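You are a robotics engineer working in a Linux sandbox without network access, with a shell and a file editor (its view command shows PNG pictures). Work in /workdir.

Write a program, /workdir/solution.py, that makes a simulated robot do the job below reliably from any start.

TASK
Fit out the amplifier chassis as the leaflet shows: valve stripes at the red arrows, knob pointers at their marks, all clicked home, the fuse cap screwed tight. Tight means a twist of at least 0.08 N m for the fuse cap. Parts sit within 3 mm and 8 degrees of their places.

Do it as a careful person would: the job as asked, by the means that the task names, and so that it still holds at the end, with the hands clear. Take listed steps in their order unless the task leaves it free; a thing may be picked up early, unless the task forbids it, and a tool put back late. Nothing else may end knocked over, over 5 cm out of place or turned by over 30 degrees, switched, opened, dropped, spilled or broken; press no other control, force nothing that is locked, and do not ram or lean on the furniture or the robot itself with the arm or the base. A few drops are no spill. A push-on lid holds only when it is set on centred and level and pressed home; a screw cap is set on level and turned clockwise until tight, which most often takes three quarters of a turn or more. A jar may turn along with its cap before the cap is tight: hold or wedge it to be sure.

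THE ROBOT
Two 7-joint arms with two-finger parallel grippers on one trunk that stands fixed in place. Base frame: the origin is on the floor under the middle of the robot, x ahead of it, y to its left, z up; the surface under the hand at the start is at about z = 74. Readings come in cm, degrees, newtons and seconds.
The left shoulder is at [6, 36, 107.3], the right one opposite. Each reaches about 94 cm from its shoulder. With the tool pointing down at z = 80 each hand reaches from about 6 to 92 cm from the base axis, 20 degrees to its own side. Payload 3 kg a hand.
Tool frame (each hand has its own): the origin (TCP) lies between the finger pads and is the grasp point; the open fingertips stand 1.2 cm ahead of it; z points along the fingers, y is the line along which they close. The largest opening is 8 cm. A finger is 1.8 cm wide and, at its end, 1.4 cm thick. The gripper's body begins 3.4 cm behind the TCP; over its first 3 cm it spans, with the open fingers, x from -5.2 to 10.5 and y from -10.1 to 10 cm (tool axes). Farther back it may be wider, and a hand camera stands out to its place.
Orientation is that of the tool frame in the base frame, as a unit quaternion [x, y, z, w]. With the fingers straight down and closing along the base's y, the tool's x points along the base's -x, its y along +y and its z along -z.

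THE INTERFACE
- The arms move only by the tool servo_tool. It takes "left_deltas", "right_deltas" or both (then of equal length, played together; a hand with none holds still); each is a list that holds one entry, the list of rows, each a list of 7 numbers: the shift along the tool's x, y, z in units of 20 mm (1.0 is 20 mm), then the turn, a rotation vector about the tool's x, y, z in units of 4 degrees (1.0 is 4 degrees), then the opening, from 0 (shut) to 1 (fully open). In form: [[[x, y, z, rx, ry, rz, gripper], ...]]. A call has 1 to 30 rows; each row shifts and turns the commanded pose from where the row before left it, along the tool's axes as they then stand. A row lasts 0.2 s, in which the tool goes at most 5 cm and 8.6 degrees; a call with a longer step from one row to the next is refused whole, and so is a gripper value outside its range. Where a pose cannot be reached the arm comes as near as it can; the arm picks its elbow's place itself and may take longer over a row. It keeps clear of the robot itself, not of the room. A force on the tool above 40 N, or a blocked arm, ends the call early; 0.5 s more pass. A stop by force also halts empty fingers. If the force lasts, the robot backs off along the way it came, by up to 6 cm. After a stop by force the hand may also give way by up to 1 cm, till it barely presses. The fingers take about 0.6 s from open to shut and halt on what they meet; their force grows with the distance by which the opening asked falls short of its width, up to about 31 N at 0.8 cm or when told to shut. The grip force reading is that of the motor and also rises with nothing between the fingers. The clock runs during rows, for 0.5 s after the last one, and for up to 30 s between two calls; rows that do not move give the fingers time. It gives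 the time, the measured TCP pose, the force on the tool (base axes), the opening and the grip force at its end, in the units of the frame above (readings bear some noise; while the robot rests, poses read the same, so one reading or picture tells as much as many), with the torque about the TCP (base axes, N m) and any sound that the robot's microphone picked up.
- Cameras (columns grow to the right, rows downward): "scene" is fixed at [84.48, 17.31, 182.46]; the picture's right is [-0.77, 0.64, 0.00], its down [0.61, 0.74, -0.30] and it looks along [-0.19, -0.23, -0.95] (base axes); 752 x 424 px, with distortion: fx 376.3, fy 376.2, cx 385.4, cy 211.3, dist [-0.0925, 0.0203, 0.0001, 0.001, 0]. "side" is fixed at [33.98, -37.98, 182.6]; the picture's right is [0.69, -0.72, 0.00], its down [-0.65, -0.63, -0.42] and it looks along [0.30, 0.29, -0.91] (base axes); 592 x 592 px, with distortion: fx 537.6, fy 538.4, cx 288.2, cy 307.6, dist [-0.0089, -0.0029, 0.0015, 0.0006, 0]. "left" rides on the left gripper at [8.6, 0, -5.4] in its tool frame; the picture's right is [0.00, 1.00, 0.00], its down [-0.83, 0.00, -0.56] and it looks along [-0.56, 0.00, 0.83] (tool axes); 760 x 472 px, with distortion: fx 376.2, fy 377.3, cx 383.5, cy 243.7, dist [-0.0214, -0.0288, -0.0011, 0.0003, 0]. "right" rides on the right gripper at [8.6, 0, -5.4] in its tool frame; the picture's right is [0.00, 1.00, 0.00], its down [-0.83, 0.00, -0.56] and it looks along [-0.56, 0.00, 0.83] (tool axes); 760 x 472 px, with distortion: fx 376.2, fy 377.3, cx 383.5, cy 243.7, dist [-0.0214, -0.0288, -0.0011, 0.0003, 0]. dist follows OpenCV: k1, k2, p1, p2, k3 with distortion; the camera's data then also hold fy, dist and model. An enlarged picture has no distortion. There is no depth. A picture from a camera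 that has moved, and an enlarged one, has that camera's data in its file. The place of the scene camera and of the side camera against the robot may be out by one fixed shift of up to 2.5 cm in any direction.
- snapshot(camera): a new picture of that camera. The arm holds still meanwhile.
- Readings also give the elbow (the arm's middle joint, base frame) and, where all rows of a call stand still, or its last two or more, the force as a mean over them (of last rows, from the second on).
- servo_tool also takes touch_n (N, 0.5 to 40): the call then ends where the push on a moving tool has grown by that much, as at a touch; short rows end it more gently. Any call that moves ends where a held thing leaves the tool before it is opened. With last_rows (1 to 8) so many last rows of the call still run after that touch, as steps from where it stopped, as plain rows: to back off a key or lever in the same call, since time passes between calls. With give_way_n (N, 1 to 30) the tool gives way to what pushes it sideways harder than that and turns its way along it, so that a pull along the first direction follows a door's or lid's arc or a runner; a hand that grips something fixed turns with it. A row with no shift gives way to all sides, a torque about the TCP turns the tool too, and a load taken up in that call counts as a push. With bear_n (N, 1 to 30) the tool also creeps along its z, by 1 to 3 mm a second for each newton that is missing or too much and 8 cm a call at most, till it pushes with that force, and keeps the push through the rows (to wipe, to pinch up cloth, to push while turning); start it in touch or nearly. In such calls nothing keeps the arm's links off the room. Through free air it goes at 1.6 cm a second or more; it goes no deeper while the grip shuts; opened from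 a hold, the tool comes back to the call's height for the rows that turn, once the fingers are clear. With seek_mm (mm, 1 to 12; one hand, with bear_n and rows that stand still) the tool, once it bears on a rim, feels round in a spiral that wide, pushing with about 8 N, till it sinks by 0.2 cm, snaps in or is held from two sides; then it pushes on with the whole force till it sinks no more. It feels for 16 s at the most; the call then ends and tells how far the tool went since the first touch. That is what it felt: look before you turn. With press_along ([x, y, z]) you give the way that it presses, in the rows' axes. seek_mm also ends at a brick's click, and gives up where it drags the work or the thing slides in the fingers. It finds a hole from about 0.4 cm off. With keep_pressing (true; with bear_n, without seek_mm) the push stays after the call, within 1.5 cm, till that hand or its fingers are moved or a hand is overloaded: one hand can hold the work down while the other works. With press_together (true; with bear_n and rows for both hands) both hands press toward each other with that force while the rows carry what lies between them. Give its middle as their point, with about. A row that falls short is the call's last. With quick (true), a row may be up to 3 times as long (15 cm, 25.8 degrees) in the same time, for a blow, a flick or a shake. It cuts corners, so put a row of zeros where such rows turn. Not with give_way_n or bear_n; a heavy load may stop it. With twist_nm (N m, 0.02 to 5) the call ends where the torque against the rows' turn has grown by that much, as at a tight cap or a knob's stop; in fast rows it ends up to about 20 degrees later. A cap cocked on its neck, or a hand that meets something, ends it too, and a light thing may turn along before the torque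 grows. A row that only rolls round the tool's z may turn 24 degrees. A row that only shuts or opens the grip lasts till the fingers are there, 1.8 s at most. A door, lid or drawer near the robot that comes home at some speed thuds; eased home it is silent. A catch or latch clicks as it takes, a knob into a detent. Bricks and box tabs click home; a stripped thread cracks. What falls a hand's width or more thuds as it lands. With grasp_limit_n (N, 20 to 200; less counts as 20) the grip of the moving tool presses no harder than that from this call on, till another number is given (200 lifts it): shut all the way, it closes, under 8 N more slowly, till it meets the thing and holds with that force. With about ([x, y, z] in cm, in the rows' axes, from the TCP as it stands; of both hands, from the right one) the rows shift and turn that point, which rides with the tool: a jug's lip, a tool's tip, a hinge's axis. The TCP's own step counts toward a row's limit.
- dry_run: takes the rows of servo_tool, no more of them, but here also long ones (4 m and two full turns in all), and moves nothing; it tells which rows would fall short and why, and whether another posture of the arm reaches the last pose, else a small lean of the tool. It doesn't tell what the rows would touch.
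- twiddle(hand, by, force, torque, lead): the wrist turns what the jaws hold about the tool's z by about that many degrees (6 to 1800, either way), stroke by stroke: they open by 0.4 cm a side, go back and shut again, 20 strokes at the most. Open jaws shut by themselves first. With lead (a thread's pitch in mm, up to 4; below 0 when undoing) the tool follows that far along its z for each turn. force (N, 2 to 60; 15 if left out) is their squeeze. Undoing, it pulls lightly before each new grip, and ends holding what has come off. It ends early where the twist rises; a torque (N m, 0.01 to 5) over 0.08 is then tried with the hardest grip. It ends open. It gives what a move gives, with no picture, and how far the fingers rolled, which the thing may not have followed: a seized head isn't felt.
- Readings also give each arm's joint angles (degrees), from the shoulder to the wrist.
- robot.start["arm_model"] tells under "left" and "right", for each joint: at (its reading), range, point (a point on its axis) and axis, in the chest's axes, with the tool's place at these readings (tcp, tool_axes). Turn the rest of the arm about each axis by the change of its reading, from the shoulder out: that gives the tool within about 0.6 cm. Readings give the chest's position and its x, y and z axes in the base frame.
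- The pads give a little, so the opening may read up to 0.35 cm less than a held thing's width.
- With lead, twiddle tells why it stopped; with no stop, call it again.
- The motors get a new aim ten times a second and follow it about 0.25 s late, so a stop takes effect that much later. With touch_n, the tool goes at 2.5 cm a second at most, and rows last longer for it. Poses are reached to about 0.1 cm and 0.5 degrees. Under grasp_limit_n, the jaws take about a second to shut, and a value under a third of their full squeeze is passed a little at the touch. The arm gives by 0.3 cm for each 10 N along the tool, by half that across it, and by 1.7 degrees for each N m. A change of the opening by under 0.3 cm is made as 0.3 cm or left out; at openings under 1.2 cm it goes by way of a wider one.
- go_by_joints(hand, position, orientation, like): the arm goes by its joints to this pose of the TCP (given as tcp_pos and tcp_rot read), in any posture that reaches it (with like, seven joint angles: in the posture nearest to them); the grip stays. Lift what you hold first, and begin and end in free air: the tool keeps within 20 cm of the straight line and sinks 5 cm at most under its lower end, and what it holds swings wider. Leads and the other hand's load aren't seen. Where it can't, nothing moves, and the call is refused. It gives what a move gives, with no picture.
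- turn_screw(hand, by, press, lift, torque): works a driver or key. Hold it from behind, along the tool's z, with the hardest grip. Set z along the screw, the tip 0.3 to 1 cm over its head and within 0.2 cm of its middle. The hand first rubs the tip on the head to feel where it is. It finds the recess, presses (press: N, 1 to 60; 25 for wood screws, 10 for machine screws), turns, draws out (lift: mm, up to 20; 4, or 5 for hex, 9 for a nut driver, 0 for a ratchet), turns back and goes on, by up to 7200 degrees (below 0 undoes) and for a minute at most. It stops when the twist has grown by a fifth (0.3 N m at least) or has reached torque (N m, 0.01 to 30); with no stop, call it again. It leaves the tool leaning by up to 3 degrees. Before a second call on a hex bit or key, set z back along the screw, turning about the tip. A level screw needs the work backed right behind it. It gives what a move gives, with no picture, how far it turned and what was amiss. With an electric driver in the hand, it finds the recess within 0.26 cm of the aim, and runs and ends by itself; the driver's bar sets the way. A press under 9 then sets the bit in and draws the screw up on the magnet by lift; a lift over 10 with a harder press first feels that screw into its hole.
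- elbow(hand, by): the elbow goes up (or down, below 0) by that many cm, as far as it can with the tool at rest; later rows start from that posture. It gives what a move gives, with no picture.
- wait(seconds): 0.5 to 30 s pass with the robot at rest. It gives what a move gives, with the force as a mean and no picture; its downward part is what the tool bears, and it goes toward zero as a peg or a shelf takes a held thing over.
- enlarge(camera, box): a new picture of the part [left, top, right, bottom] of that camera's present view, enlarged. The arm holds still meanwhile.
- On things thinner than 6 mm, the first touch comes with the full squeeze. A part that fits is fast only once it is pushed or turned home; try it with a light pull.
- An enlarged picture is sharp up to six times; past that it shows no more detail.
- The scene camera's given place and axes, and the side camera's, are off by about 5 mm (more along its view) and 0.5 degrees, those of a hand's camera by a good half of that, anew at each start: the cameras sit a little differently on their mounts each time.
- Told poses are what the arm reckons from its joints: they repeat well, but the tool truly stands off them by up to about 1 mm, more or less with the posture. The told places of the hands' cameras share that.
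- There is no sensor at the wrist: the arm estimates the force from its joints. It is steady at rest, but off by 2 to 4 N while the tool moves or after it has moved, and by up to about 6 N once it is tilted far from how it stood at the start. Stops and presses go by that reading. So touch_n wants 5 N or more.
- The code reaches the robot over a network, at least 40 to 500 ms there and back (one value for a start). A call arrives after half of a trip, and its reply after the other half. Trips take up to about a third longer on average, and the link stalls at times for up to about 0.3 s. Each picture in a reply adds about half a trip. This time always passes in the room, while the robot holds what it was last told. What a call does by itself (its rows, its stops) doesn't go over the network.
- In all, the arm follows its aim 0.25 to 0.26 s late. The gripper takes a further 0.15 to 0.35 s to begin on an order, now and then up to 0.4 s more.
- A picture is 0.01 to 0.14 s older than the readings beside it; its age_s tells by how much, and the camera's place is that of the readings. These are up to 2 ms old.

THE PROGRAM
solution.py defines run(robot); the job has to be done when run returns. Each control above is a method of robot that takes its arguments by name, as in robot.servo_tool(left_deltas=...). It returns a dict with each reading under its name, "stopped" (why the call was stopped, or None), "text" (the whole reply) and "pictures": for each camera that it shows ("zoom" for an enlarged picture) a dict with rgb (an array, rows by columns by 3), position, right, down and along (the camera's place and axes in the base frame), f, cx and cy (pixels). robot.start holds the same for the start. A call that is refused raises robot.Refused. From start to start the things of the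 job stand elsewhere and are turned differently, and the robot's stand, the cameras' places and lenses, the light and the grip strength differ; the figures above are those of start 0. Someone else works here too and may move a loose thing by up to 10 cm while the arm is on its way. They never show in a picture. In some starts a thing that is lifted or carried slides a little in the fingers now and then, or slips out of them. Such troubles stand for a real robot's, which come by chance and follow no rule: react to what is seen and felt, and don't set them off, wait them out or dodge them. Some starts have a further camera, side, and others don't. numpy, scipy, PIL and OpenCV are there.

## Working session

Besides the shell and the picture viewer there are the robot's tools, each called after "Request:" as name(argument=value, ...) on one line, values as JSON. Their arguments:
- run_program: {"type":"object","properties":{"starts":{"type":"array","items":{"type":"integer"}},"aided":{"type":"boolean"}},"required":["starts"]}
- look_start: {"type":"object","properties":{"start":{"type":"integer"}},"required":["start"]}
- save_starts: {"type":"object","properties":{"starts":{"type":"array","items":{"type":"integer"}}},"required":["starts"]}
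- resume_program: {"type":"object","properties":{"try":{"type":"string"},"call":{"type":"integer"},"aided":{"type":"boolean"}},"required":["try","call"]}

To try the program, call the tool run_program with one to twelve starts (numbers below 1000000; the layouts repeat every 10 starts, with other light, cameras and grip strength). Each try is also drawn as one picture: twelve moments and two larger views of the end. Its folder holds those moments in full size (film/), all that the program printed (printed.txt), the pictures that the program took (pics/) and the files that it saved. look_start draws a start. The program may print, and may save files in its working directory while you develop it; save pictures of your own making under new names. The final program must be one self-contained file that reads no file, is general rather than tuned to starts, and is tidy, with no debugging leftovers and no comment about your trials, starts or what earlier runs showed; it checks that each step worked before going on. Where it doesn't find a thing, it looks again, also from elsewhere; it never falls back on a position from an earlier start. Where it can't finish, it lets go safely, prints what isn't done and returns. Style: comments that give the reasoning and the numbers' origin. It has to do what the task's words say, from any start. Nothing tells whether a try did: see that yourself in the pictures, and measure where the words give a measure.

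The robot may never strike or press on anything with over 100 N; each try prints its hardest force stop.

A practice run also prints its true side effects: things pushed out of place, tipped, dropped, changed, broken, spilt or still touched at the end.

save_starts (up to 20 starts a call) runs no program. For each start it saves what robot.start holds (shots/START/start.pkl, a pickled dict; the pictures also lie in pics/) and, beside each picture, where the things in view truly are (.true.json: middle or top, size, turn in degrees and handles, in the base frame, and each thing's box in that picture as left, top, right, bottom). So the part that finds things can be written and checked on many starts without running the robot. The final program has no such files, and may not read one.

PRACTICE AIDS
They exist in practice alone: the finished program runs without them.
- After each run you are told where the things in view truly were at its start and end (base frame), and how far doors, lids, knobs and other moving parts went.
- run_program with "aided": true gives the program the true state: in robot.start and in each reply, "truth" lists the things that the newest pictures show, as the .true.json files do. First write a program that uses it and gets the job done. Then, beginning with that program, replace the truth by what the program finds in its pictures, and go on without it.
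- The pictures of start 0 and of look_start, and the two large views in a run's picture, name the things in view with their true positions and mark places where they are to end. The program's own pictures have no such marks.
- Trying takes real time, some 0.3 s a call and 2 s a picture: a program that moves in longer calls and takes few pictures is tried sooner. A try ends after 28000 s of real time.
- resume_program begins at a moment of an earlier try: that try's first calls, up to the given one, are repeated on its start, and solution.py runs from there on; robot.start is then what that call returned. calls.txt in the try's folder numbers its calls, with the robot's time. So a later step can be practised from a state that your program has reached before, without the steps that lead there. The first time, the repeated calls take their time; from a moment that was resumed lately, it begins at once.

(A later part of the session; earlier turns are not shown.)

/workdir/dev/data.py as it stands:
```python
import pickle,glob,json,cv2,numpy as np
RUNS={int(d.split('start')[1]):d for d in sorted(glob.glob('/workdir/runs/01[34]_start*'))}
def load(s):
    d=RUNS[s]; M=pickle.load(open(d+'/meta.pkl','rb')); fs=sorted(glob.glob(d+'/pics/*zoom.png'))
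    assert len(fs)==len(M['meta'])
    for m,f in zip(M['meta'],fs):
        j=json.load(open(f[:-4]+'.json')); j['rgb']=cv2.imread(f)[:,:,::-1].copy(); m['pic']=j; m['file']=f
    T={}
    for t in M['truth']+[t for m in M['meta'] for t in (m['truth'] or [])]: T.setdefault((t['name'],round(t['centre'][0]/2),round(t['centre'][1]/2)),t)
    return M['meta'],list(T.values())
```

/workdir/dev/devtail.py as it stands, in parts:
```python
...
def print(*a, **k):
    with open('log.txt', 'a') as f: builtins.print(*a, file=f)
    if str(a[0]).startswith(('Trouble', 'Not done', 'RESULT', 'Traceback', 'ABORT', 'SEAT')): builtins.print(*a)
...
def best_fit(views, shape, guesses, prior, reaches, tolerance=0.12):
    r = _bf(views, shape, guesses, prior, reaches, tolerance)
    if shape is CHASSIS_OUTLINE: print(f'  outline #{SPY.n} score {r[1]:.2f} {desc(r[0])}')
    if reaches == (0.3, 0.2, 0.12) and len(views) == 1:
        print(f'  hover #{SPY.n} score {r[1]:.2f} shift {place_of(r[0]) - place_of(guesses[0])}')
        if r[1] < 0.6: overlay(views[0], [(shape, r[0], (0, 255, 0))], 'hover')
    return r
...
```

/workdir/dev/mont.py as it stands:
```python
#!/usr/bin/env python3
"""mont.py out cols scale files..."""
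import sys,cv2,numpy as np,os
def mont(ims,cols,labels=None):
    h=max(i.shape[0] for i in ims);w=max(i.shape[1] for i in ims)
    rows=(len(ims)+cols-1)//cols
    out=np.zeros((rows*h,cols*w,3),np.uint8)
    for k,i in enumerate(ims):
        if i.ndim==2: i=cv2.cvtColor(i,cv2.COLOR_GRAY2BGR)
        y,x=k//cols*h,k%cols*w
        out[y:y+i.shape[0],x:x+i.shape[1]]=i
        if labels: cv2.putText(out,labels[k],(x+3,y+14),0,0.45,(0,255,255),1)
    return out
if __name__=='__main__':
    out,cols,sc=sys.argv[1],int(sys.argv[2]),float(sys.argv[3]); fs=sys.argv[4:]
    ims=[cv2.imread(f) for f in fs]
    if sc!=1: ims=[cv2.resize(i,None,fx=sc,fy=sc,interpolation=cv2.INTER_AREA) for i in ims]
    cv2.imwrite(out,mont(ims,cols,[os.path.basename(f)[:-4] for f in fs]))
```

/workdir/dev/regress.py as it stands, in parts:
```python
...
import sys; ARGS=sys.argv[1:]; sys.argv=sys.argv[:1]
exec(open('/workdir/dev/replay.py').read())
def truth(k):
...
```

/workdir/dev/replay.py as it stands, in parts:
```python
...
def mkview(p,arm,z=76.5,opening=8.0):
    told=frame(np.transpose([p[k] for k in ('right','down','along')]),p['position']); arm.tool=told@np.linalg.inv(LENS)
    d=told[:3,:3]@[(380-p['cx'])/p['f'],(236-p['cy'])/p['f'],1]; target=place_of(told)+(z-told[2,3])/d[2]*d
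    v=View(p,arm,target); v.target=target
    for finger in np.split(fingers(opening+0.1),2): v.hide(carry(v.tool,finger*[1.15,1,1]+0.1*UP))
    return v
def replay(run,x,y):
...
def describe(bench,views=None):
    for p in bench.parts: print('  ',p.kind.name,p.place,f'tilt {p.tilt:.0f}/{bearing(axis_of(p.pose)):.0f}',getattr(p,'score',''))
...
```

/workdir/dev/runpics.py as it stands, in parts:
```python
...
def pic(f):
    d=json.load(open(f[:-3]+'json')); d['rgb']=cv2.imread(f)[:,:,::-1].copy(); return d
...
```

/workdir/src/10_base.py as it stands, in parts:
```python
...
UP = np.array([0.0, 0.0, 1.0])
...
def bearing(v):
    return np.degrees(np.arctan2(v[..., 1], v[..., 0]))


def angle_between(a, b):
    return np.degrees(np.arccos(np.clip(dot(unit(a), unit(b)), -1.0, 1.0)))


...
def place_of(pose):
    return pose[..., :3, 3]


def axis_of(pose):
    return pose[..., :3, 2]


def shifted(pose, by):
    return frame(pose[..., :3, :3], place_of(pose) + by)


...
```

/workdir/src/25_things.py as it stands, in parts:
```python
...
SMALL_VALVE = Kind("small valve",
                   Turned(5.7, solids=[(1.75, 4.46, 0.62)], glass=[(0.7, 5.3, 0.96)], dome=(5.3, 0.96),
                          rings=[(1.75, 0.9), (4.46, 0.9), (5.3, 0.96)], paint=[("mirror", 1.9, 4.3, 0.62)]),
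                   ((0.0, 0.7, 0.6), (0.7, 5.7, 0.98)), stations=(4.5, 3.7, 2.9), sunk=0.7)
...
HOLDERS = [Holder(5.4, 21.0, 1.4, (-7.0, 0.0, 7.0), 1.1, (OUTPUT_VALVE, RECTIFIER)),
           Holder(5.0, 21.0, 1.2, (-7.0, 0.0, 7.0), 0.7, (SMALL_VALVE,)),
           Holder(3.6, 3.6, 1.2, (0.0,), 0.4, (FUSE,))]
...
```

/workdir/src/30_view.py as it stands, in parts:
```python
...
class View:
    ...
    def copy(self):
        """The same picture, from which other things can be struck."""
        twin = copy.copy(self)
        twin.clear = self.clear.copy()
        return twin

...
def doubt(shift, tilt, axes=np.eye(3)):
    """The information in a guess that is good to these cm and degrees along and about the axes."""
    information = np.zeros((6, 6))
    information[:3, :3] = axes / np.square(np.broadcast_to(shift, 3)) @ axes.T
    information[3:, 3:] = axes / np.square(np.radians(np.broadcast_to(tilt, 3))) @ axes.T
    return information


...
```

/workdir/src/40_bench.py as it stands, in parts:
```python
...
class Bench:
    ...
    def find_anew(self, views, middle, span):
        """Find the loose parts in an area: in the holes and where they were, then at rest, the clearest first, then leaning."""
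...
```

```bash
cd /workdir; cat dev/env.py; cat dev/plan_t.py | head -60; cat dev/exp_drag.py
```

```text
import sys,glob,time; sys.path.insert(0,'/workdir/dev')
from data import load,RUNS
from mont import mont
for f in sorted(glob.glob('/workdir/src/[0-9]*.py')): exec(compile(open(f).read(),f,'exec'))
class FakeArm:
    def __init__(s,side): s.side=side; s.mount=np.eye(4); s.white=np.ones(3); s.tool=None
def views_of(s):
    M,T=load(s); arms={k:FakeArm(k) for k in('left','right')}; V=[]
    for m in M:
        v=View(m['pic'],arms[m['side']],m['target']); v.tag=m['tag']; v.tool=m['tool']; v.file=m['file']; v.target=m['target']
        for sg in(-1,1): v.hide(carry(m['tool'],np.r_[corners((-1.1,1.1),(sg*3.9,sg*5.6),(1.35,-1)),corners((-1.3,1.3),(sg*3.9,sg*7),(-3.5,-2))]))
        V.append(v)
    return V,T,arms
def draw(v,items,gain=1.0):
    im=np.ascontiguousarray((255*np.clip(v.rgb[:,:,::-1]*gain/255.,0,1)**0.8).astype(np.uint8))
    for shape,pose,*c in items:
        X,T,w=v.outline(shape,pose[None])
        for u in v.project(X[0][w[0]>0]):
            if abs(u).max()<3000: cv2.circle(im,(int(u[0]*16),int(u[1]*16)),20,c[0] if c else (0,255,0),-1,cv2.LINE_AA,4)
    return im
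def crop(v,im,X,cm,size=260):
    u=v.project(np.array([X]))[0]; h=cm*v.f/norm(X-place_of(v.camera))/2; k=size/(2*h)
    return cv2.warpAffine(im,np.array([[k,0,-(u[0]-h)*k],[0,k,-(u[1]-h)*k]]),(size,size),flags=cv2.INTER_AREA if k<1 else cv2.INTER_CUBIC)
import os; DEBUG=os.environ.get('DEBUG')
exec(open("/workdir/dev/env.py").read())
import pickle
np.set_printoptions(precision=1,suppress=True,linewidth=200)
KINDS={q.kind.name:q.kind for q in SEATS}
class R: start=pickle.load(open(sorted(glob.glob('/workdir/shots/*/start.pkl'))[0],'rb'))
def world(s):
    ch,F,ground,fixed,bare,H,leaf=pickle.load(open(f'/workdir/dev/world{s}.pkl','rb'))
    B=Bench(ch); B.ground,B.fixed,B.bare,B.leaflet=ground,fixed,bare,leaf; B.holders=[(HOLDERS[i],p) for i,p in H]
    for h,p in B.holders: p[2,3]=B.table+MAT_HEIGHT+h.height
    B.parts=[Part(KINDS[n],p) for n,p in F]; return B
def simulate(B,rng,seats=SEATS):
    job=Job(R); job.bench=B; job.study=lambda part: setattr(part,'marked',part.tilt<45); out=[]
    for p in B.parts: p.pose=p.pose@frame(yawed(rng.uniform(0,360)))
    for seat in seats:
        line=seat.kind.name[:8]+':'
        for hop in range(10):
            try: p,m=job.choose(seat)
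            except Stuck:
                p=min((p for p in B.parts if p.kind is seat.kind and not p.seat),key=lambda p:p.tilt)
                line+=f' FAIL {p.place-place_of(B.chassis)} tilt {p.tilt:.0f}'; p.pose=seat.pose(B.chassis); p.seat=seat; break
            lean=lambda T:angle_between(axis_of(T),-UP)
            if p.kind is not seat.kind: line+=f' <{p.kind.name[:8]}{(p.place-place_of(B.chassis))[:2]}>'
            p.pose=m.pose
            if not m.width: line+=f' SHOVE{place_of(m.start)}{place_of(m.end)}'
            line+=f' {m.arm.side[0]}{lean(m.start):.0f}/{lean(m.end):.0f}'+('E' if m.width>4 else '')+('s' if m.opening-m.width<0.9 else '')+f'({m.cost:.0f})'+('_' if p.tilt>45 else '')
            if m.seat: p.seat=seat; p.pose=seat.pose(B.chassis); break
        out.append(line)
    return out
if __name__=='__main__':
  for s in map(int,sys.argv[1:]):
    t0=time.time(); B=world(s); have=[p.kind for p in B.parts]
    if len(have)<18: print('start',s,'incomplete'); continue
    print('start',s,' | '.join(simulate(B,np.random.default_rng(s),SEATS[:int(os.environ.get('N',18))])),round(time.time()-t0),flush=True)


def experiment(robot):
    global VERBOSE
    arm = Arm.__new__(Arm); arm.robot, arm.side, arm.reply, arm.load, arm.aperture = robot, 'right', robot.start, None, 0.0
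    arm.sign = -1.0; arm.shoulder = np.array([6, -36, 107.3])
    print(arm.tool)
    for p in ((64.7, 5.5, 85.3), (72.0, 11.5, 88.9), (71.9, 5, 88.9)): print(carry(np.linalg.inv(arm.tool), [p]))
    def tell(what):
        r = robot.snapshot(camera='right')
        r = robot.snapshot(camera='scene')
        print('##', what, [(t['centre'], t['yaw']) for t in r['truth'] if 'chassis' in t['name']], arm.reply['right_tcp_pos'], arm.reply['right_ft_force'], arm.reply['right_moment'], arm.opening)
    arm.glide(shifted(arm.tool, 0.62 * UP), 0.3); tell('relaxed')
    for o in (3.0, 3.4, 3.8, 4.2, 4.8, 5.5):
        arm.grip(o); tell(o)
    arm.glide(shifted(arm.tool, 3.5 * UP), 1.0); tell('up')
```

```bash
cd /workdir && sed -n 1,460p src/40_bench.py
```

```text
# ---------------------------------------------------------------------------------------------
# The bench: what stands where, as the pictures show it
# ---------------------------------------------------------------------------------------------

SURE = 0.45                              # score from which a shape counts as seen


@dataclass(eq=False)
class Part:
    kind: Kind
    pose: np.ndarray = None
    seat: Seat = None        # where it is fitted
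    fast: bool = False       # whether it has clicked home there, or is screwed tight
    marked: bool = False     # whether the pose's spin is that of its stripe or pointer

    @property
    def place(self):
        return place_of(self.pose)

    @property
    def tilt(self):
        return float(angle_between(axis_of(self.pose), UP))

    @property
    def hides(self):
        """On its holder the cap is black on black, and better felt than seen."""
        return self.kind is FUSE_CAP and self.seat is not None


def raise_to(heights, outline, top):
    """Raise a height map to top inside the convex hull of the outline's points."""
    mask = np.zeros(MAP_SIZE, np.uint8)
    hull = cv2.convexHull(np.rint((outline[:, 1::-1] - CORNER[::-1]) / CELL * 16).astype(np.int32))
    cv2.fillConvexPoly(mask, hull, 1, shift=4)
    np.maximum(heights, top, out=heights, where=mask > 0, casting="unsafe")


def raise_over(heights, kind, pose):
    """Raise a height map to the upper side of a part."""
    points = carry(pose, kind.skin)
    np.maximum.at(heights, cells_of(points), points[:, 2].astype(np.float32))


def crosses(point, eye, box):
    """Whether the line of sight to a point passes through an upright box, or close by it."""
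    outline = cv2.convexHull(box[:, :2].astype(np.float32))
    return any(z < box[:, 2].max() + 1.5 and cv2.pointPolygonTest(outline, (x, y), True) > -1.5 for x, y, z in np.linspace(point, eye, 20))


def search(views, shape, poses, spots, step, keep, axis=2, floor=None):
    """The best poses of a shape from a coarse search; the poses are tried at and around each spot.

    With a height map as floor, places under it are left out.
    """
    offsets = grid(np.arange(-3, 4), np.arange(-3, 4), [0]) * step
    found, scores = [], []
    for spot in spots:
        near = [view for view in views if view.covers(frame(place=spot), shape)]
        table = sweep(near, shape, shifted(poses, spot), offsets)
        if floor is not None:
            table *= spot[2] + poses[:, 2, 3:] > floor[cells_of(spot + offsets)]
        which, where = np.unravel_index(np.argsort(-table, axis=None)[:60], table.shape)
        found.append(shifted(poses[which], spot + offsets[where]))
        scores.append(table[which, where])
    found, scores = np.concatenate(found), np.concatenate(scores)
    return found[distinct(found, scores, keep, 1.7 * step, axis=axis)]


def best_fit(views, shape, guesses, prior, reaches, tolerance=0.12):
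    """The pose that fits best after refining each guess, and its score."""
    poses = refine(views, shape, guesses, prior, reaches)
    scores = agreement(views, shape, poses, tolerance)
    return poses[scores.argmax()], scores.max()


def polish(views, kind, pose):
    """Refine from many starts around a pose, whose spin is kept: a part may lean, or a shadow may have caught the fit."""
    scatter = np.random.default_rng(0).normal(size=(24, 6)) * np.r_[0.25, 0.25, 0.3, np.radians([13.0, 13.0, 9.0])]
    scatter[0] = 0.0
    axes, before = pose[:3, :3], 0.3
    for share in (1.0, -1.0, 0.7, -0.7, 0.5):
        pose, score = best_fit(views, kind.shape, moved(pose, share * scatter), doubt(0.5, 20.0), (0.35, 0.25, 0.15, 0.12))
        if score < before + 0.015:
            break
        before = score
    return frame(turn(swing(axes[:, 2], axis_of(pose))) @ axes, place_of(pose))


def pointer_skew(view, kind, pose):
    """The angle from a pose's x to a knob's pointer within 45 degrees of it, or None.

    Glare can turn the bar from light to dark, so it is told by its two edges: opposite slopes about 0.24 cm apart.
    """
    angles = np.arange(-45.0, 45.1, 1.0)
    points = carry(pose @ frame(yawed(angles)), grid(np.linspace(0.0, 1.0, 11), np.linspace(-0.6, 0.6, 61), [kind.length / 2]))
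    profiles = np.log(sample(view.rgb, view.project(points)) + 20.0).reshape(len(angles), 11, 61, 3).mean(1)
    slopes = profiles[:, 2:] - profiles[:, :-2]
    bars = np.max([-dot(slopes[:, apart:], slopes[:, :-apart]).min(1) for apart in range(9, 16)], axis=0)
    if bars.max() < 0.04 or angle_between(axis_of(pose), place_of(view.camera) - place_of(pose)) > 70.0:
        return None
    peak = np.maximum(bars - 0.7 * bars.max(), 0.0) * (np.abs(angles - angles[bars.argmax()]) < 10.0)
    return peak @ angles / peak.sum()


def read_mark(views, kind, pose):
    """The pose spun so that its x points at the stripe or pointer, or None if that doesn't show."""
    angles = np.arange(0.0, 360.0, 2.0)
    if kind.mark == "pointer":  # (height, radius, share of the axis in the face's normal) of hoops that cross the mark
        hoops, aside = [(kind.length, radius, 1.0) for radius in (0.5, 0.65, 0.8, 0.92)], 0.24
    else:
        hoops, aside = [(z, 1.6, 0.0) for z in (1.6, 1.95, 2.3, 2.65, 2.95)], 0.4
    total, count = np.zeros((2, len(angles)))
    for view in views:
        own = refine([view], kind.shape, pose[None], doubt(0.1, 0.5, pose[:3, :3]), (0.25, 0.15, 0.1))[0]
        # A white mark is bright in all three colours, a black one dark in all.
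        ink = kind.ink * np.log((view.rgb.min(2) if kind.ink > 0 else view.rgb.max(2)) + np.float32(20))
        for z, radius, share in hoops:
            points = carry(own, radius * heading(angles) + (z - kind.length / 2) * UP)
            normals = (share * UP + (1 - share) * heading(angles)) @ own[:3, :3].T
            weight = np.clip(5 * dot(normals, unit(place_of(view.camera) - points)) - 0.5, 0.0, 1.0) * view.shows(points)
            values, step = sample(ink, view.project(points)), int(np.degrees(aside / radius) / 2)
            total += weight * np.minimum(values - np.maximum(np.roll(values, step), np.roll(values, -step)), 0.8).clip(-0.1)
            count += weight
    ridge = ndimage.gaussian_filter1d(total / (count + 1.5), 2.0, mode="wrap")
    if ridge.max() < 0.2:
        return None
    peak = np.maximum(ridge - 0.4 * ridge.max(), 0.0) * (np.abs(wrap(angles - angles[ridge.argmax()])) < 20)
    pose = pose @ frame(yawed(bearing(peak @ heading(angles))))
    if kind.mark == "stripe":
        return pose
    skews = [skew for view in views if (skew := pointer_skew(view, kind, pose)) is not None and abs(skew) < 12.0]
    return pose @ frame(yawed(np.median(skews))) if skews else None


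def find_chassis(views, middle):
    """The chassis' rough pose from wide pictures of the table around a point on it, or None."""
    spots = middle + grid(np.arange(-21, 22, 7), np.arange(-35, 36, 7), [MAT_HEIGHT + CHASSIS_HEIGHT])
    guesses = search(views, CHASSIS_OUTLINE, frame(yawed(np.arange(0.0, 360.0, 5.0))), spots, 1.0, 6, axis=0)
    pose, score = best_fit(views, CHASSIS_OUTLINE, guesses, doubt((2, 2, 1), (0.002, 0.002, 5)), (1.2, 0.8, 0.5, 0.3), 0.25)
    return pose if score > SURE + 0.1 else None


def sight_chassis(view, chassis):
    """The chassis' pose as one close picture has it, or None if it isn't about where it is thought to be."""
    wire = CHASSIS.wire[view.shows(carry(chassis, CHASSIS.wire[:, :3]))]
    if len(wire) < 30:  # too little of it shows to tell
        return chassis
    # What shows is fitted about its own middle.  Its rings come in pairs 0.3 cm apart, so the fit has to begin within half of that.
    middle = wire[:, :3].mean(0)
    starts = shifted(chassis @ frame(place=middle), grid(*[np.linspace(-0.5, 0.5, 6)] * 2, [0.0]))
    pose, score = best_fit([view], Flat([wire - [*middle, 0.0, 0.0, 0.0]]), starts, doubt((0.3, 0.3, 0.04), (0.002, 0.002, 0.5)),
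                           (0.2, 0.15, 0.12, 0.12, 0.1, 0.1), 0.08)
    return pose @ frame(place=-middle) if score > SURE else None


def fit_held(view, kind, guess):
    """The pose of a part in the fingers.

    One picture tells little about its depth, so the guess counts for much; but it may have slid down or been pushed up.
    """
    slides = np.r_[0.0, np.linspace(-0.9, 1.8, 10)]
    poses = refine([view], kind.shape, shifted(guess, np.outer(slides, -UP)), doubt((0.04, 0.1, 0.04), 0.4, view.tool[:3, :3]), (0.2, 0.12, 0.08))
    scores = agreement([view], kind.shape, poses)
    return poses[scores.argmax() if scores.max() > max(scores[0], SURE) + 0.15 else 0]


def adjoint(pose, about):
    """Turns a small move of a pose, in its own axes, into the same move about a point, in the base's."""
    matrix = np.kron(np.eye(2), pose[:3, :3])
    matrix[:3, 3:] = np.cross(pose[:3, :3].T, about - place_of(pose)).T
    return matrix


def calibrate(views, chassis, arms, height_doubt):
    """Fit the chassis' pose together with how these arms' cameras sit on their mounts, and each one's white."""
    for arm in arms:
        arm.mount = np.eye(4)
    total = np.zeros(6 + 6 * len(arms))
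    prior = linalg.block_diag(doubt((5.0, 5.0, height_doubt), (0.002, 0.002, 10.0)), *[doubt((0.25, 0.25, 0.5), 0.3)] * len(arms))
    slop = np.linalg.inv(doubt(0.06, 0.08))  # the tool stands off its told pose anew in each picture
    for reach in (1.0, 0.7, 0.5, 0.35, 0.25, 0.15, 0.12, 0.12):
        matrix, vector = prior.copy(), -prior @ total
        for view in views:
            own, pull = (a[0] for a in view.pulls(CHASSIS, chassis[None], reach))
            lever = adjoint(view.tool, place_of(chassis))
            soft = np.linalg.inv(np.eye(6) + own @ lever @ slop @ lever.T)
            chain = np.hstack([np.eye(6)] + [-adjoint(view.camera, place_of(chassis)) * (arm is view.arm) for arm in arms])
            matrix += chain.T @ soft @ own @ chain
            vector += chain.T @ soft @ pull
        step = np.linalg.solve(matrix, vector)
        total += step
        chassis = moved(chassis, step[:6])
        for arm, change in zip(arms, step[6:].reshape(-1, 6)):
            arm.mount = arm.mount @ moved(np.eye(4), change)
    bare = carry(chassis, grid([-4.5, 1.5], np.arange(-2, 15, 2), [0]))  # plain grey metal
    for arm in arms:
        rgb = np.concatenate([sample(v.rgb, v.project(bare))[v.shows(bare)] for v in views if v.arm is arm]) + 1.0
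        rgb = rgb[rgb.max(1) <= max(245, np.median(rgb.max(1)))]
        arm.white = np.median(rgb / rgb[:, 1:2], axis=0)
    return chassis


def rests(kind):
    """The ways in which a part can rest on a level top at the origin."""
    lying = heading(np.arange(0.0, 360.0, 12.0 if kind.length > 3.0 else 30.0))
    axes = np.array([*[UP] * kind.stands, *[-UP] * kind.topsy, *lying])
    return frame(turn(swing(UP, axes)), np.outer(np.where(axes[:, 2] == 0, kind.radius, kind.length / 2), UP))


def leans(kind):
    """The ways in which a part can lean on something with its foot near the origin, as it may after a fall."""
    axes = turn(np.concatenate([tilt * heading(np.arange(0.0, 360.0, 24.0)) for tilt in (25.0, 45.0, 65.0)]))
    return frame(axes, np.outer(kind.length / 2 * axes[:, 2, 2] + 0.3 * kind.radius, UP))


class Bench:
    def __init__(self, chassis):
        self.chassis = chassis
        self.ground = np.full(MAP_SIZE, self.table, np.float32)  # the table and the mat on it
        self.fixed = self.ground.copy()                          # with the leaflet and the cloth
        self.bare = np.zeros(MAP_SIZE, bool)                     # where a part may be put down
        self.holders, self.leaflet, self.parts = [], None, []
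        self.failures = []                                       # poses of the tool at which a grasp went wrong

    # ---- the fixed things

    @property
    def table(self):
        return self.chassis[2, 3] - CHASSIS_HEIGHT - MAT_HEIGHT

    def move_chassis(self, pose):
        for part in self.parts:
            if part.seat:
                part.pose = pose @ np.linalg.inv(self.chassis) @ part.pose
        self.chassis = pose

    def plan_view(self, views, colour, height):
        """The share of a colour at each cell of the maps, over all the pictures that show it."""
        points = np.c_[CORNER + CELL * grid(range(0, MAP_SIZE[0], 2), range(0, MAP_SIZE[1], 2)), np.full(np.prod(MAP_SIZE) // 4, height)]
        total, count = np.zeros((2, len(points)), np.float32)
        for view in views:
            seen = view.shows(points)
            total[seen] += sample(view.paints[COLOURS.index(colour)].astype(np.float32), view.project(points[seen]) / 2)
            count += seen
        return np.kron((total / np.maximum(count, 1)).reshape(np.array(MAP_SIZE) // 2), np.ones((2, 2), np.float32))

    @staticmethod
    def blobs(mask, least):
        """The cells of each patch in a mask that covers at least that many square cm."""
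        mask = cv2.morphologyEx(mask.astype(np.uint8), cv2.MORPH_OPEN, np.ones((5, 5), np.uint8))
        count, labels, stats, _ = cv2.connectedComponentsWithStats(mask)
        return [np.argwhere(labels == k) for k in range(1, count) if stats[k, cv2.CC_STAT_AREA] * CELL ** 2 >= least]

    def find_furniture(self, views):
        top = self.table + MAT_HEIGHT
        self.ground[:] = self.table
        mat = np.concatenate(self.blobs(self.plan_view(views, "mat", top) > 0.5, 60.0) + [np.zeros((0, 2), int)])
        outline = carry(self.chassis, corners((-10, 10), (-16, 16), [-CHASSIS_HEIGHT]))
        middle, size, angle = cv2.minAreaRect(np.concatenate([CORNER + CELL * mat, outline[:, :2]]).astype(np.float32))
        x, y = np.outer(size, [-0.5, 0.5])
        pose = refine(views, Flat([rectangle(x, y, 0.0)]), frame(yawed(angle), [[*middle, top]]), doubt((1, 1, 0.02), (0.01, 0.01, 1)))[0]
        raise_to(self.ground, carry(pose, corners(x, y, [0.0])), top)
        self.fixed = self.ground.copy()

        spots = place_of(self.chassis) * [1, 1, 0] + grid(np.arange(7, 29, 7), np.arange(-49, 50, 7), [self.table])
        guesses = search(views, LEAFLET, frame(yawed(np.arange(-30.0, 31.0, 3.0))), spots, 1.0, 12, axis=0)
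        pose, score = best_fit(views, LEAFLET, guesses, doubt((2, 2, 0.3), (0.1, 1, 3)), (1.2, 0.8, 0.5, 0.3), 0.3)
        if score > SURE:
            self.leaflet = carry(pose, LEAFLET_CORNERS)
            for share in np.linspace(0.0, 1.0, 30):  # steps over the sheet, and its prop behind it
                foot = self.leaflet[:2] + max(share - 0.04, -0.02) * (self.leaflet[:1:-1] - self.leaflet[:2])
                raise_to(self.fixed, np.r_[foot, self.leaflet[2:] + 8.0 * pose[:3, 0]], np.interp(share, [0, 1], self.leaflet[1:3, 2]))
        views = self.without_chassis(views)

        for cloth in self.blobs(self.plan_view(views, "yellow", self.table + 1.0) > 0.4, 25.0):
            mask = np.zeros(MAP_SIZE, np.uint8)
            mask[tuple(cloth.T)] = 1
            inward = CELL * cv2.distanceTransform(cv2.morphologyEx(mask, cv2.MORPH_CLOSE, np.ones((15, 15))), cv2.DIST_L2, 3)
            self.fixed = np.maximum(self.fixed, self.table + np.minimum(0.8 * inward, 4.5))  # its folds pile up inwards
        self.bare = self.plan_view(views, "mat", top) + self.plan_view(views, "grey", self.table) * (1 - self.plan_view(views, "dark", self.table)) > 0.6
        self.find_holders(views)

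    def find_holders(self, views):
        mat = self.table + MAT_HEIGHT
        self.holders, left, fits = [], list(HOLDERS), []
        wood = cv2.morphologyEx(self.plan_view(views, "wood", mat + HOLDERS[-1].height), cv2.MORPH_CLOSE, np.ones((7, 7)))
        for blob in self.blobs(wood > 0.4, 4.0):
            for holder in HOLDERS:
                spot = np.r_[CORNER + CELL * blob.mean(0), mat + holder.height]
                guesses = search(views, holder.shape, frame(yawed(np.arange(0.0, 180.0, 4.0))), [spot], 0.7, 4, axis=0)
                fits.append((*best_fit(views, holder.shape, guesses, doubt((1, 1, 0.02), (0.01, 0.01, 5)), (0.5, 0.3, 0.2, 0.12)), holder))
        for pose, score, holder in sorted(fits, key=lambda fit: -fit[1]):
            if score > SURE and holder in left and all(norm(place_of(pose) - place_of(other)) > 4.0 for _, other in self.holders):
                self.holders.append((holder, pose))
                left.remove(holder)

    def without_chassis(self, views):
        views = [view.copy() for view in views]
        for view in views:
            view.hide(carry(self.chassis, corners((-10.1, 10.1), (-16.1, 16.1), [0.0])))
            view.hide(carry(self.chassis, corners(*TRANSFORMER)))
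        return views

    def mask(self, view, part=None):
        """Strike from a picture what stands in front of a part, or of the chassis' top."""
        eye = place_of(view.camera)
        view.floor = self.supports(fittings=True)
        limit = norm((part.place - eye)[:2]) if part and not view.arm.load else np.inf
        for other in self.parts:
            if other is not part and norm((other.place - eye)[:2]) < limit - 0.5:
                view.hide(other.kind.hull(other.pose))
        for box in (corners(*TRANSFORMER), corners((-10, 10), (-16, 16), (-CHASSIS_HEIGHT, 0.0))):
            box = carry(self.chassis, box)
            if not part or view.arm.load:
                view.hide(box)
                break
            if part.place[2] < box[:, 2].max() and crosses(part.place, eye, box):
                view.hide(box)

    def supports(self, fittings=False):
        """Heights of the level tops that a part can lie on, and if asked of all else on the chassis."""
        heights = self.ground.copy()
        for holder, pose in self.holders:
            raise_to(heights, carry(pose, corners((-0.5, 0.5), (-0.5, 0.5), [0]) * [holder.width, holder.length, 0]), pose[2, 3])
        raise_to(heights, carry(self.chassis, corners((-10, 10), (-16, 16), [0])), self.chassis[2, 3])
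        if fittings:
            raise_to(heights, carry(self.chassis, corners(*TRANSFORMER)), self.chassis[2, 3] + TRANSFORMER[2][1])
            for spots, radius, height in FITTINGS:
                for spot in spots:
                    raise_to(heights, carry(self.chassis, circle(*spot, 0.0, radius)[:, :3]), self.chassis[2, 3] + height)
        return heights

    def holes(self, kind):
        """The poses of a part of this kind in each hole that takes it."""
        return [pose @ frame(place=[0.0, y, kind.length / 2 - kind.sunk])
                for holder, pose in self.holders if kind in holder.takes for y in holder.holes]

    # ---- the loose parts

    def busy_spots(self, views, middle, span, on_chassis):
        """Points on a grid, at each height of support there, with the edges and colours seen near them."""
        supports = self.supports()
        spots = middle * [1, 1, 0] + grid(*(np.arange(-s, s + 0.1, 4.2) for s in span), [0])
        patch = grid(np.linspace(-2.7, 2.7, 10), np.linspace(-2.7, 2.7, 10), [0])
        spots = np.array([spot + level * UP for spot in spots for level in np.unique(supports[cells_of(spot + 0.8 * patch)])
                          if self.fixed[cells_of(spot + patch)].min() < level + 2.0 and (level > self.table + 4.0) == on_chassis]).reshape(-1, 3)
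        points = spots[:, None] + patch + 1.2 * UP
        total, count = np.zeros((len(spots), 1 + len(COLOURS))), np.zeros((len(spots), 1))
        for view in views:
            seen = view.shows(points)
            pixels = view.project(points) / 2
            # A part shows edges in many directions; the rim of the mat or of a rack in few.
            maps = [np.sort(view.layers[:8], axis=0)[4], *view.layers[8:]]
            total += np.transpose([((sample(layer, pixels) > 128) * seen).sum(1) for layer in maps])
            count += seen.sum(1, keepdims=True)
        return spots, total / (count + 30)

    def possible(self, kind, poses, itself=None):
        """False for poses in which a part would hang in the air, or be inside its support or another part."""
        supports, hull = self.supports(), kind.hull(poses)
        borne = (hull[..., 2] - supports[cells_of(hull)]).min(-1) < 0.7
        under = np.maximum(supports, self.fixed)
        for other in self.parts:
            if other is not itself and (kind, other.kind) != (CAN, SMALL_VALVE):
                raise_over(under, other.kind, other.pose)
        return borne & (place_of(poses)[:, 2] > under[cells_of(place_of(poses))] + 0.5 * min(kind.radius, 0.4))

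    def settle(self, views, kind, pose):
        """The nearest pose at rest on a level top, in a hole or on a seat, unless the pictures speak against it."""
        hull = kind.hull(pose)
        level = min(np.unique(self.supports()[cells_of(hull)]), key=lambda height: abs(height - hull[:, 2].min()))
        along = axis_of(pose)
        if abs(along[2]) > 0.7:
            rest = frame(turn(swing(along, UP * np.sign(along[2]))) @ pose[:3, :3], [*pose[:2, 3], level + kind.length / 2])
            homes = self.holes(kind) + [seat.pose(self.chassis) for seat in SEATS if seat.kind is kind]
            rest[:3, 3] = next((place_of(home) for home in homes if norm(place_of(home) - place_of(pose)) < 0.7), rest[:3, 3])
            prior = doubt((0.3, 0.3, 0.01), 0.1)
        else:
            rest = frame(turn(swing(along, along * [1, 1, 0])) @ pose[:3, :3], [*pose[:2, 3], level + kind.radius])
            prior = doubt((0.3, 0.3, 0.05), (1.5, 1.5, 10.0))
        if abs(rest[2, 3] - pose[2, 3]) > 0.5:
            return pose
        rest = refine(views, kind.shape, rest[None], prior, (0.25, 0.15, 0.12, 0.12))[0]
        at_rest, free = agreement(views, kind.shape, np.array([rest, pose]))
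        return rest if at_rest > free - 0.06 else pose

    def put(self, part, pose):
        """Note a part's pose, and with it the seat that the part is at, if any."""
        part.pose = pose
        part.seat = next((seat for seat in SEATS if seat.kind is part.kind and part.tilt < 15.0
                          and norm(place_of(seat.pose(self.chassis)) - part.place) < 0.9), None)
        part.fast = part.fast and part.seat is not None

    def find_anew(self, views, middle, span):
        """Find the loose parts in an area: in the holes and where they were, then at rest, the clearest first, then leaning."""
        def inside(pose):
            return np.all(np.abs(place_of(pose) - middle)[:2] < span)

        before, self.parts = self.parts, [part for part in self.parts if part.seat or not inside(part.pose)]
        wanted, floor = [seat.kind for seat in SEATS], self.supports(fittings=True)
        for part in self.parts:
            wanted.remove(part.kind)
        for view in views:
            view.floor = floor
            for part in self.parts:
                view.hide(part.kind.hull(part.pose))
        around, likely = self.without_chassis(views), {}
        for kind in dict.fromkeys(wanted):
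            if poses := list(filter(inside, self.holes(kind) + [part.pose for part in before if part.kind is kind])):
                poses = refine(around, kind.shape, np.array(poses), doubt(0.15, 2.0), (0.3, 0.2, 0.12))
                likely[kind] = poses[self.possible(kind, poses)]
        self.parts += self.claim(around, wanted, likely, SURE + 0.2)  # what is less clear has to hold its own against the search
        for ways, least in ((rests, SURE + 0.25), (rests, SURE), (leans, SURE + 0.05)):
            while found := self.claim(around, wanted, self.guess(around, wanted, ways, middle, span, False, likely), least):
                self.parts += found  # once struck from the pictures, these no longer crowd out the guesses for the rest
            # The chassis' sockets and clamps look much like parts.
            self.parts += self.claim(views, wanted, self.guess(views, wanted, ways, middle, span, True, {}), least + 0.15)

    def guess(self, views, wanted, ways, middle, span, on_chassis, guesses):
        """Add to the guessed poses of each wanted kind by searching an area, on the chassis or around it."""
        if not wanted:
            return guesses
        spots, evidence = self.busy_spots(views, middle, span, on_chassis)
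        floor = np.maximum(self.supports(), self.fixed)
        for kind in dict.fromkeys(wanted):
            near = spots[(evidence[:, 0] > 0.03) & (evidence[:, 1 + int(kind.shape.spots[0, 0])] > 0.01)]
            if len(near):
                poses = search(views, kind.shape, ways(kind), near, 0.6, 15 + 15 * wanted.count(kind), floor=floor)
                poses = refine(views, kind.shape, poses, doubt((0.5, 0.5, 0.15), 10.0))
                poses = poses[self.possible(kind, poses)]
                scores = agreement(views, kind.shape, poses)
                best = [k for k in distinct(poses, scores, 2 + wanted.count(kind)) if scores[k] > 0.3]
                poses = np.reshape([polish(views, kind, poses[k]) for k in best], (-1, 4, 4))
                guesses[kind] = np.concatenate([poses[self.possible(kind, poses)], guesses.get(kind, poses[:0])])
        return guesses

    def claim(self, views, wanted, guesses, least):
        """Take the best guesses one by one off the wanted list; each is then struck from the pictures."""
        guesses = {kind: poses for kind, poses in guesses.items() if kind in wanted}
        scores = {kind: np.append(agreement(views, kind.shape, poses), 0.0) for kind, poses in guesses.items()}
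        found = []
        while kinds := [kind for kind in wanted if kind in scores and scores[kind].max() > least]:
            # A large shape that fits explains more of the pictures than a small one that fits as well.
            kind = max(kinds, key=lambda k: (scores[k].max() - 0.3) * np.sqrt(k.length * k.radius))
            part = Part(kind)
            self.put(part, self.settle(views, kind, guesses[kind][scores[kind].argmax()]))
            found.append(part)
            wanted.remove(kind)
            for view in views:
                view.hide(part.place + 1.1 * (kind.hull(part.pose) - part.place))
            for other, poses in guesses.items():
                gap = norm(place_of(poses) - part.place)
                scores[other][np.flatnonzero(gap < kind.radius)] = 0.0
                near = np.flatnonzero((gap < 12.0) & (scores[other][:-1] > 0.7 * least))
                scores[other][near] = agreement(views, other.shape, poses[near])
        return found
```

```bash
cd /workdir && export OMP_NUM_THREADS=1 && cat > dev/w133.py <<'EOF'
import sys; sys.argv=sys.argv[:1]
exec(open('/workdir/dev/replay.py').read())
bench,arms,views,Z=replay('043_start133',76.5,-1)
bench.find_anew([v.copy() for v in views],place_of(bench.chassis)+[-4,0,0],(27,55)); describe(bench)
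print(bench.chassis,[(h.width,place_of(p),bearing(p[:3,0])) for h,p in bench.holders])
b=bench
pickle.dump((b.chassis, [(p.kind.name, p.pose) for p in b.parts], b.ground, b.fixed, b.bare, [(HOLDERS.index(h), p) for h, p in b.holders], b.leaflet), open('/workdir/dev/world133.pkl', "wb"))
sv=[p for p in bench.parts if p.kind is SMALL_VALVE and p.tilt>45][0]
for ns in ([271,273],[276],[278,280],[282,283,285,288],[290],[294,296,298,300],[302,304],[322,325],[342,345],[816,818]):
    V=[mkview(pic(Z[n]),arms[0],75.8) for n in ns]
    G=shifted(sv.pose,np.outer(np.arange(-3.6,0.5,0.3),[0,1,0]))
    pose,sc=best_fit(V,SMALL_VALVE.shape,G,doubt((0.5,0.5,0.05),(1.5,1.5,10)),(0.35,0.25,0.15,0.12))
    print(ns,place_of(pose),bearing(axis_of(pose)),angle_between(axis_of(pose),UP),round(sc,2))
EOF
time python3 dev/w133.py
```

```text
   rectifier valve [84.98 36.04 78.87] tilt 0/-34 
   output valve [84.97 29.05 79.67] tilt 0/171 
   small valve [75.95 29.03 78.13] tilt 0/176 
   small valve [75.94 36.06 78.13] tilt 0/138 
   fuse [ 75.96 -39.94  76.39] tilt 0/-172 
   output valve [89.49 23.2  76.29] tilt 92/-87 
   filter capacitor [ 73.19 -23.31  76.54] tilt 90/-173 
   screening can [ 86.45 -30.95  78.04] tilt 0/-170 
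   screening can [ 86.46 -37.94  78.04] tilt 0/165 
   filter capacitor [ 67.51 -24.14  76.55] tilt 90/-100 
   screening can [ 80.89 -26.51  76.11] tilt 90/-180 
   small valve [79.91 24.61 75.74] tilt 91/-91 
   fuse cap [ 62.5  -43.64  75.88] tilt 0/-20 
   red knob [ 68.88 -36.64  75.7 ] tilt 0/147 
   green knob [65.27 39.32 75.7 ] tilt 0/-151 
   white knob [66.16 26.28 75.7 ] tilt 0/152 
   blue knob [66.98 22.07 75.7 ] tilt 0/171 
   yellow knob [ 54.2 -26.5  74.9] tilt 0/168 
[[ 1.   -0.   -0.   76.47]
 [ 0.    1.   -0.   -0.95]
 [ 0.    0.    1.   79.3 ]
 [ 0.    0.    0.    1.  ]] [(3.6, array([ 75.97, -39.93,  75.99]), np.float64(0.0580676872863177)), (5.0, array([75.96, 29.06, 75.98]), np.float64(0.025923371773124912)), (5.4, array([84.96, 29.05, 76.17]), np.float64(0.02470608013454246))]
[271, 273] [79.88 24.67 75.75] -91.3521328549277 89.90962917028136 0.91
[276] [79.9  21.57 75.73] -91.48677133699401 91.03324888389234 0.55
[278, 280] [79.91 21.46 75.73] -91.42180112547513 89.98851018357688 0.63
[282, 283, 285, 288] [79.99 21.45 75.71] -90.67604820681538 90.1874161482696 0.56
[290] [79.9  21.55 75.74] -92.20649660325952 90.67456598047774 0.58
[294, 296, 298, 300] [79.91 21.53 75.72] -90.52986033464958 90.30987857124386 0.59
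[302, 304] [79.9  21.55 75.73] -89.70073559383275 90.90652207957304 0.65
[322, 325] [79.96 21.49 75.72] -89.46366535360481 90.6696346000057 0.68
[342, 345] [79.94 21.48 75.74] -90.00848623284452 90.63654579881155 0.65
[816, 818] [79.93 21.47 75.72] -89.86440329053819 90.48369140770826 0.65
real	0m55.508s
user	0m54.961s
sys	0m0.399s
```

```bash
cd /workdir && export OMP_NUM_THREADS=1 && python3 dev/endcheck.py 043_start130:66.5:-1 043_start131:66.5:-11 043_start132:71.5:-1 043_start134:76.5:-11; python3 dev/endmeasure.py 043_start130:66.5:-1 043_start131:66.5:-11 043_start132:71.5:-1 043_start134:76.5:-11; for s in 130 131 132 133 134; do echo $s $(grep -c twiddle runs/043_start$s/calls.txt); done
```

```text
043_start130
   fuse cap: 
   red knob: 
   blue knob: dz +0.11 +0deg (0.92); dz -0.02 -0deg (0.86)
   green knob: dz -0.01 -0deg (0.89); dz -0.02 +0deg (0.91)
   yellow knob: dz +0.17 +0deg (0.94); dz -0.26 +1deg (0.79)
   white knob: dz +0.09 -0deg (0.84); dz -0.02 -0deg (0.94)
043_start131
   fuse cap: dz -0.17 (0.42)
   red knob: 
   blue knob: dz +0.16 -0deg (0.82); dz -0.05 -0deg (0.72)
   green knob: dz -0.05 +0deg (0.90); dz +0.08 +0deg (0.85)
   yellow knob: dz -0.02 +1deg (0.92); dz -0.04 +1deg (0.90)
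   white knob: dz -0.06 -0deg (0.93); dz +0.01 -0deg (0.86)
043_start132
   fuse cap: 
   red knob: 
   blue knob: dz +0.10 -0deg (0.88); dz +0.08 +0deg (0.89)
   green knob: dz +0.11 -0deg (0.92); dz +0.05 -0deg (0.91)
   yellow knob: dz +0.15 +0deg (0.98); dz -0.04 +0deg (0.97)
   white knob: dz -0.05 +0deg (0.82); dz +0.13 +0deg (0.94)
043_start134
   fuse cap: dz +0.05 (0.70)
   red knob: 
   blue knob: dz -0.02 -0deg (0.92); dz +0.03 +0deg (0.80)
   green knob: dz -0.04 +0deg (0.96); dz -0.04 +0deg (0.95)
   yellow knob: dz -0.05 +0deg (0.97); dz +0.08 +0deg (0.97)
   white knob: dz -0.06 +0deg (0.78); dz -0.08 +0deg (0.89)
130 17
131 18
132 18
133 17
134 18
```

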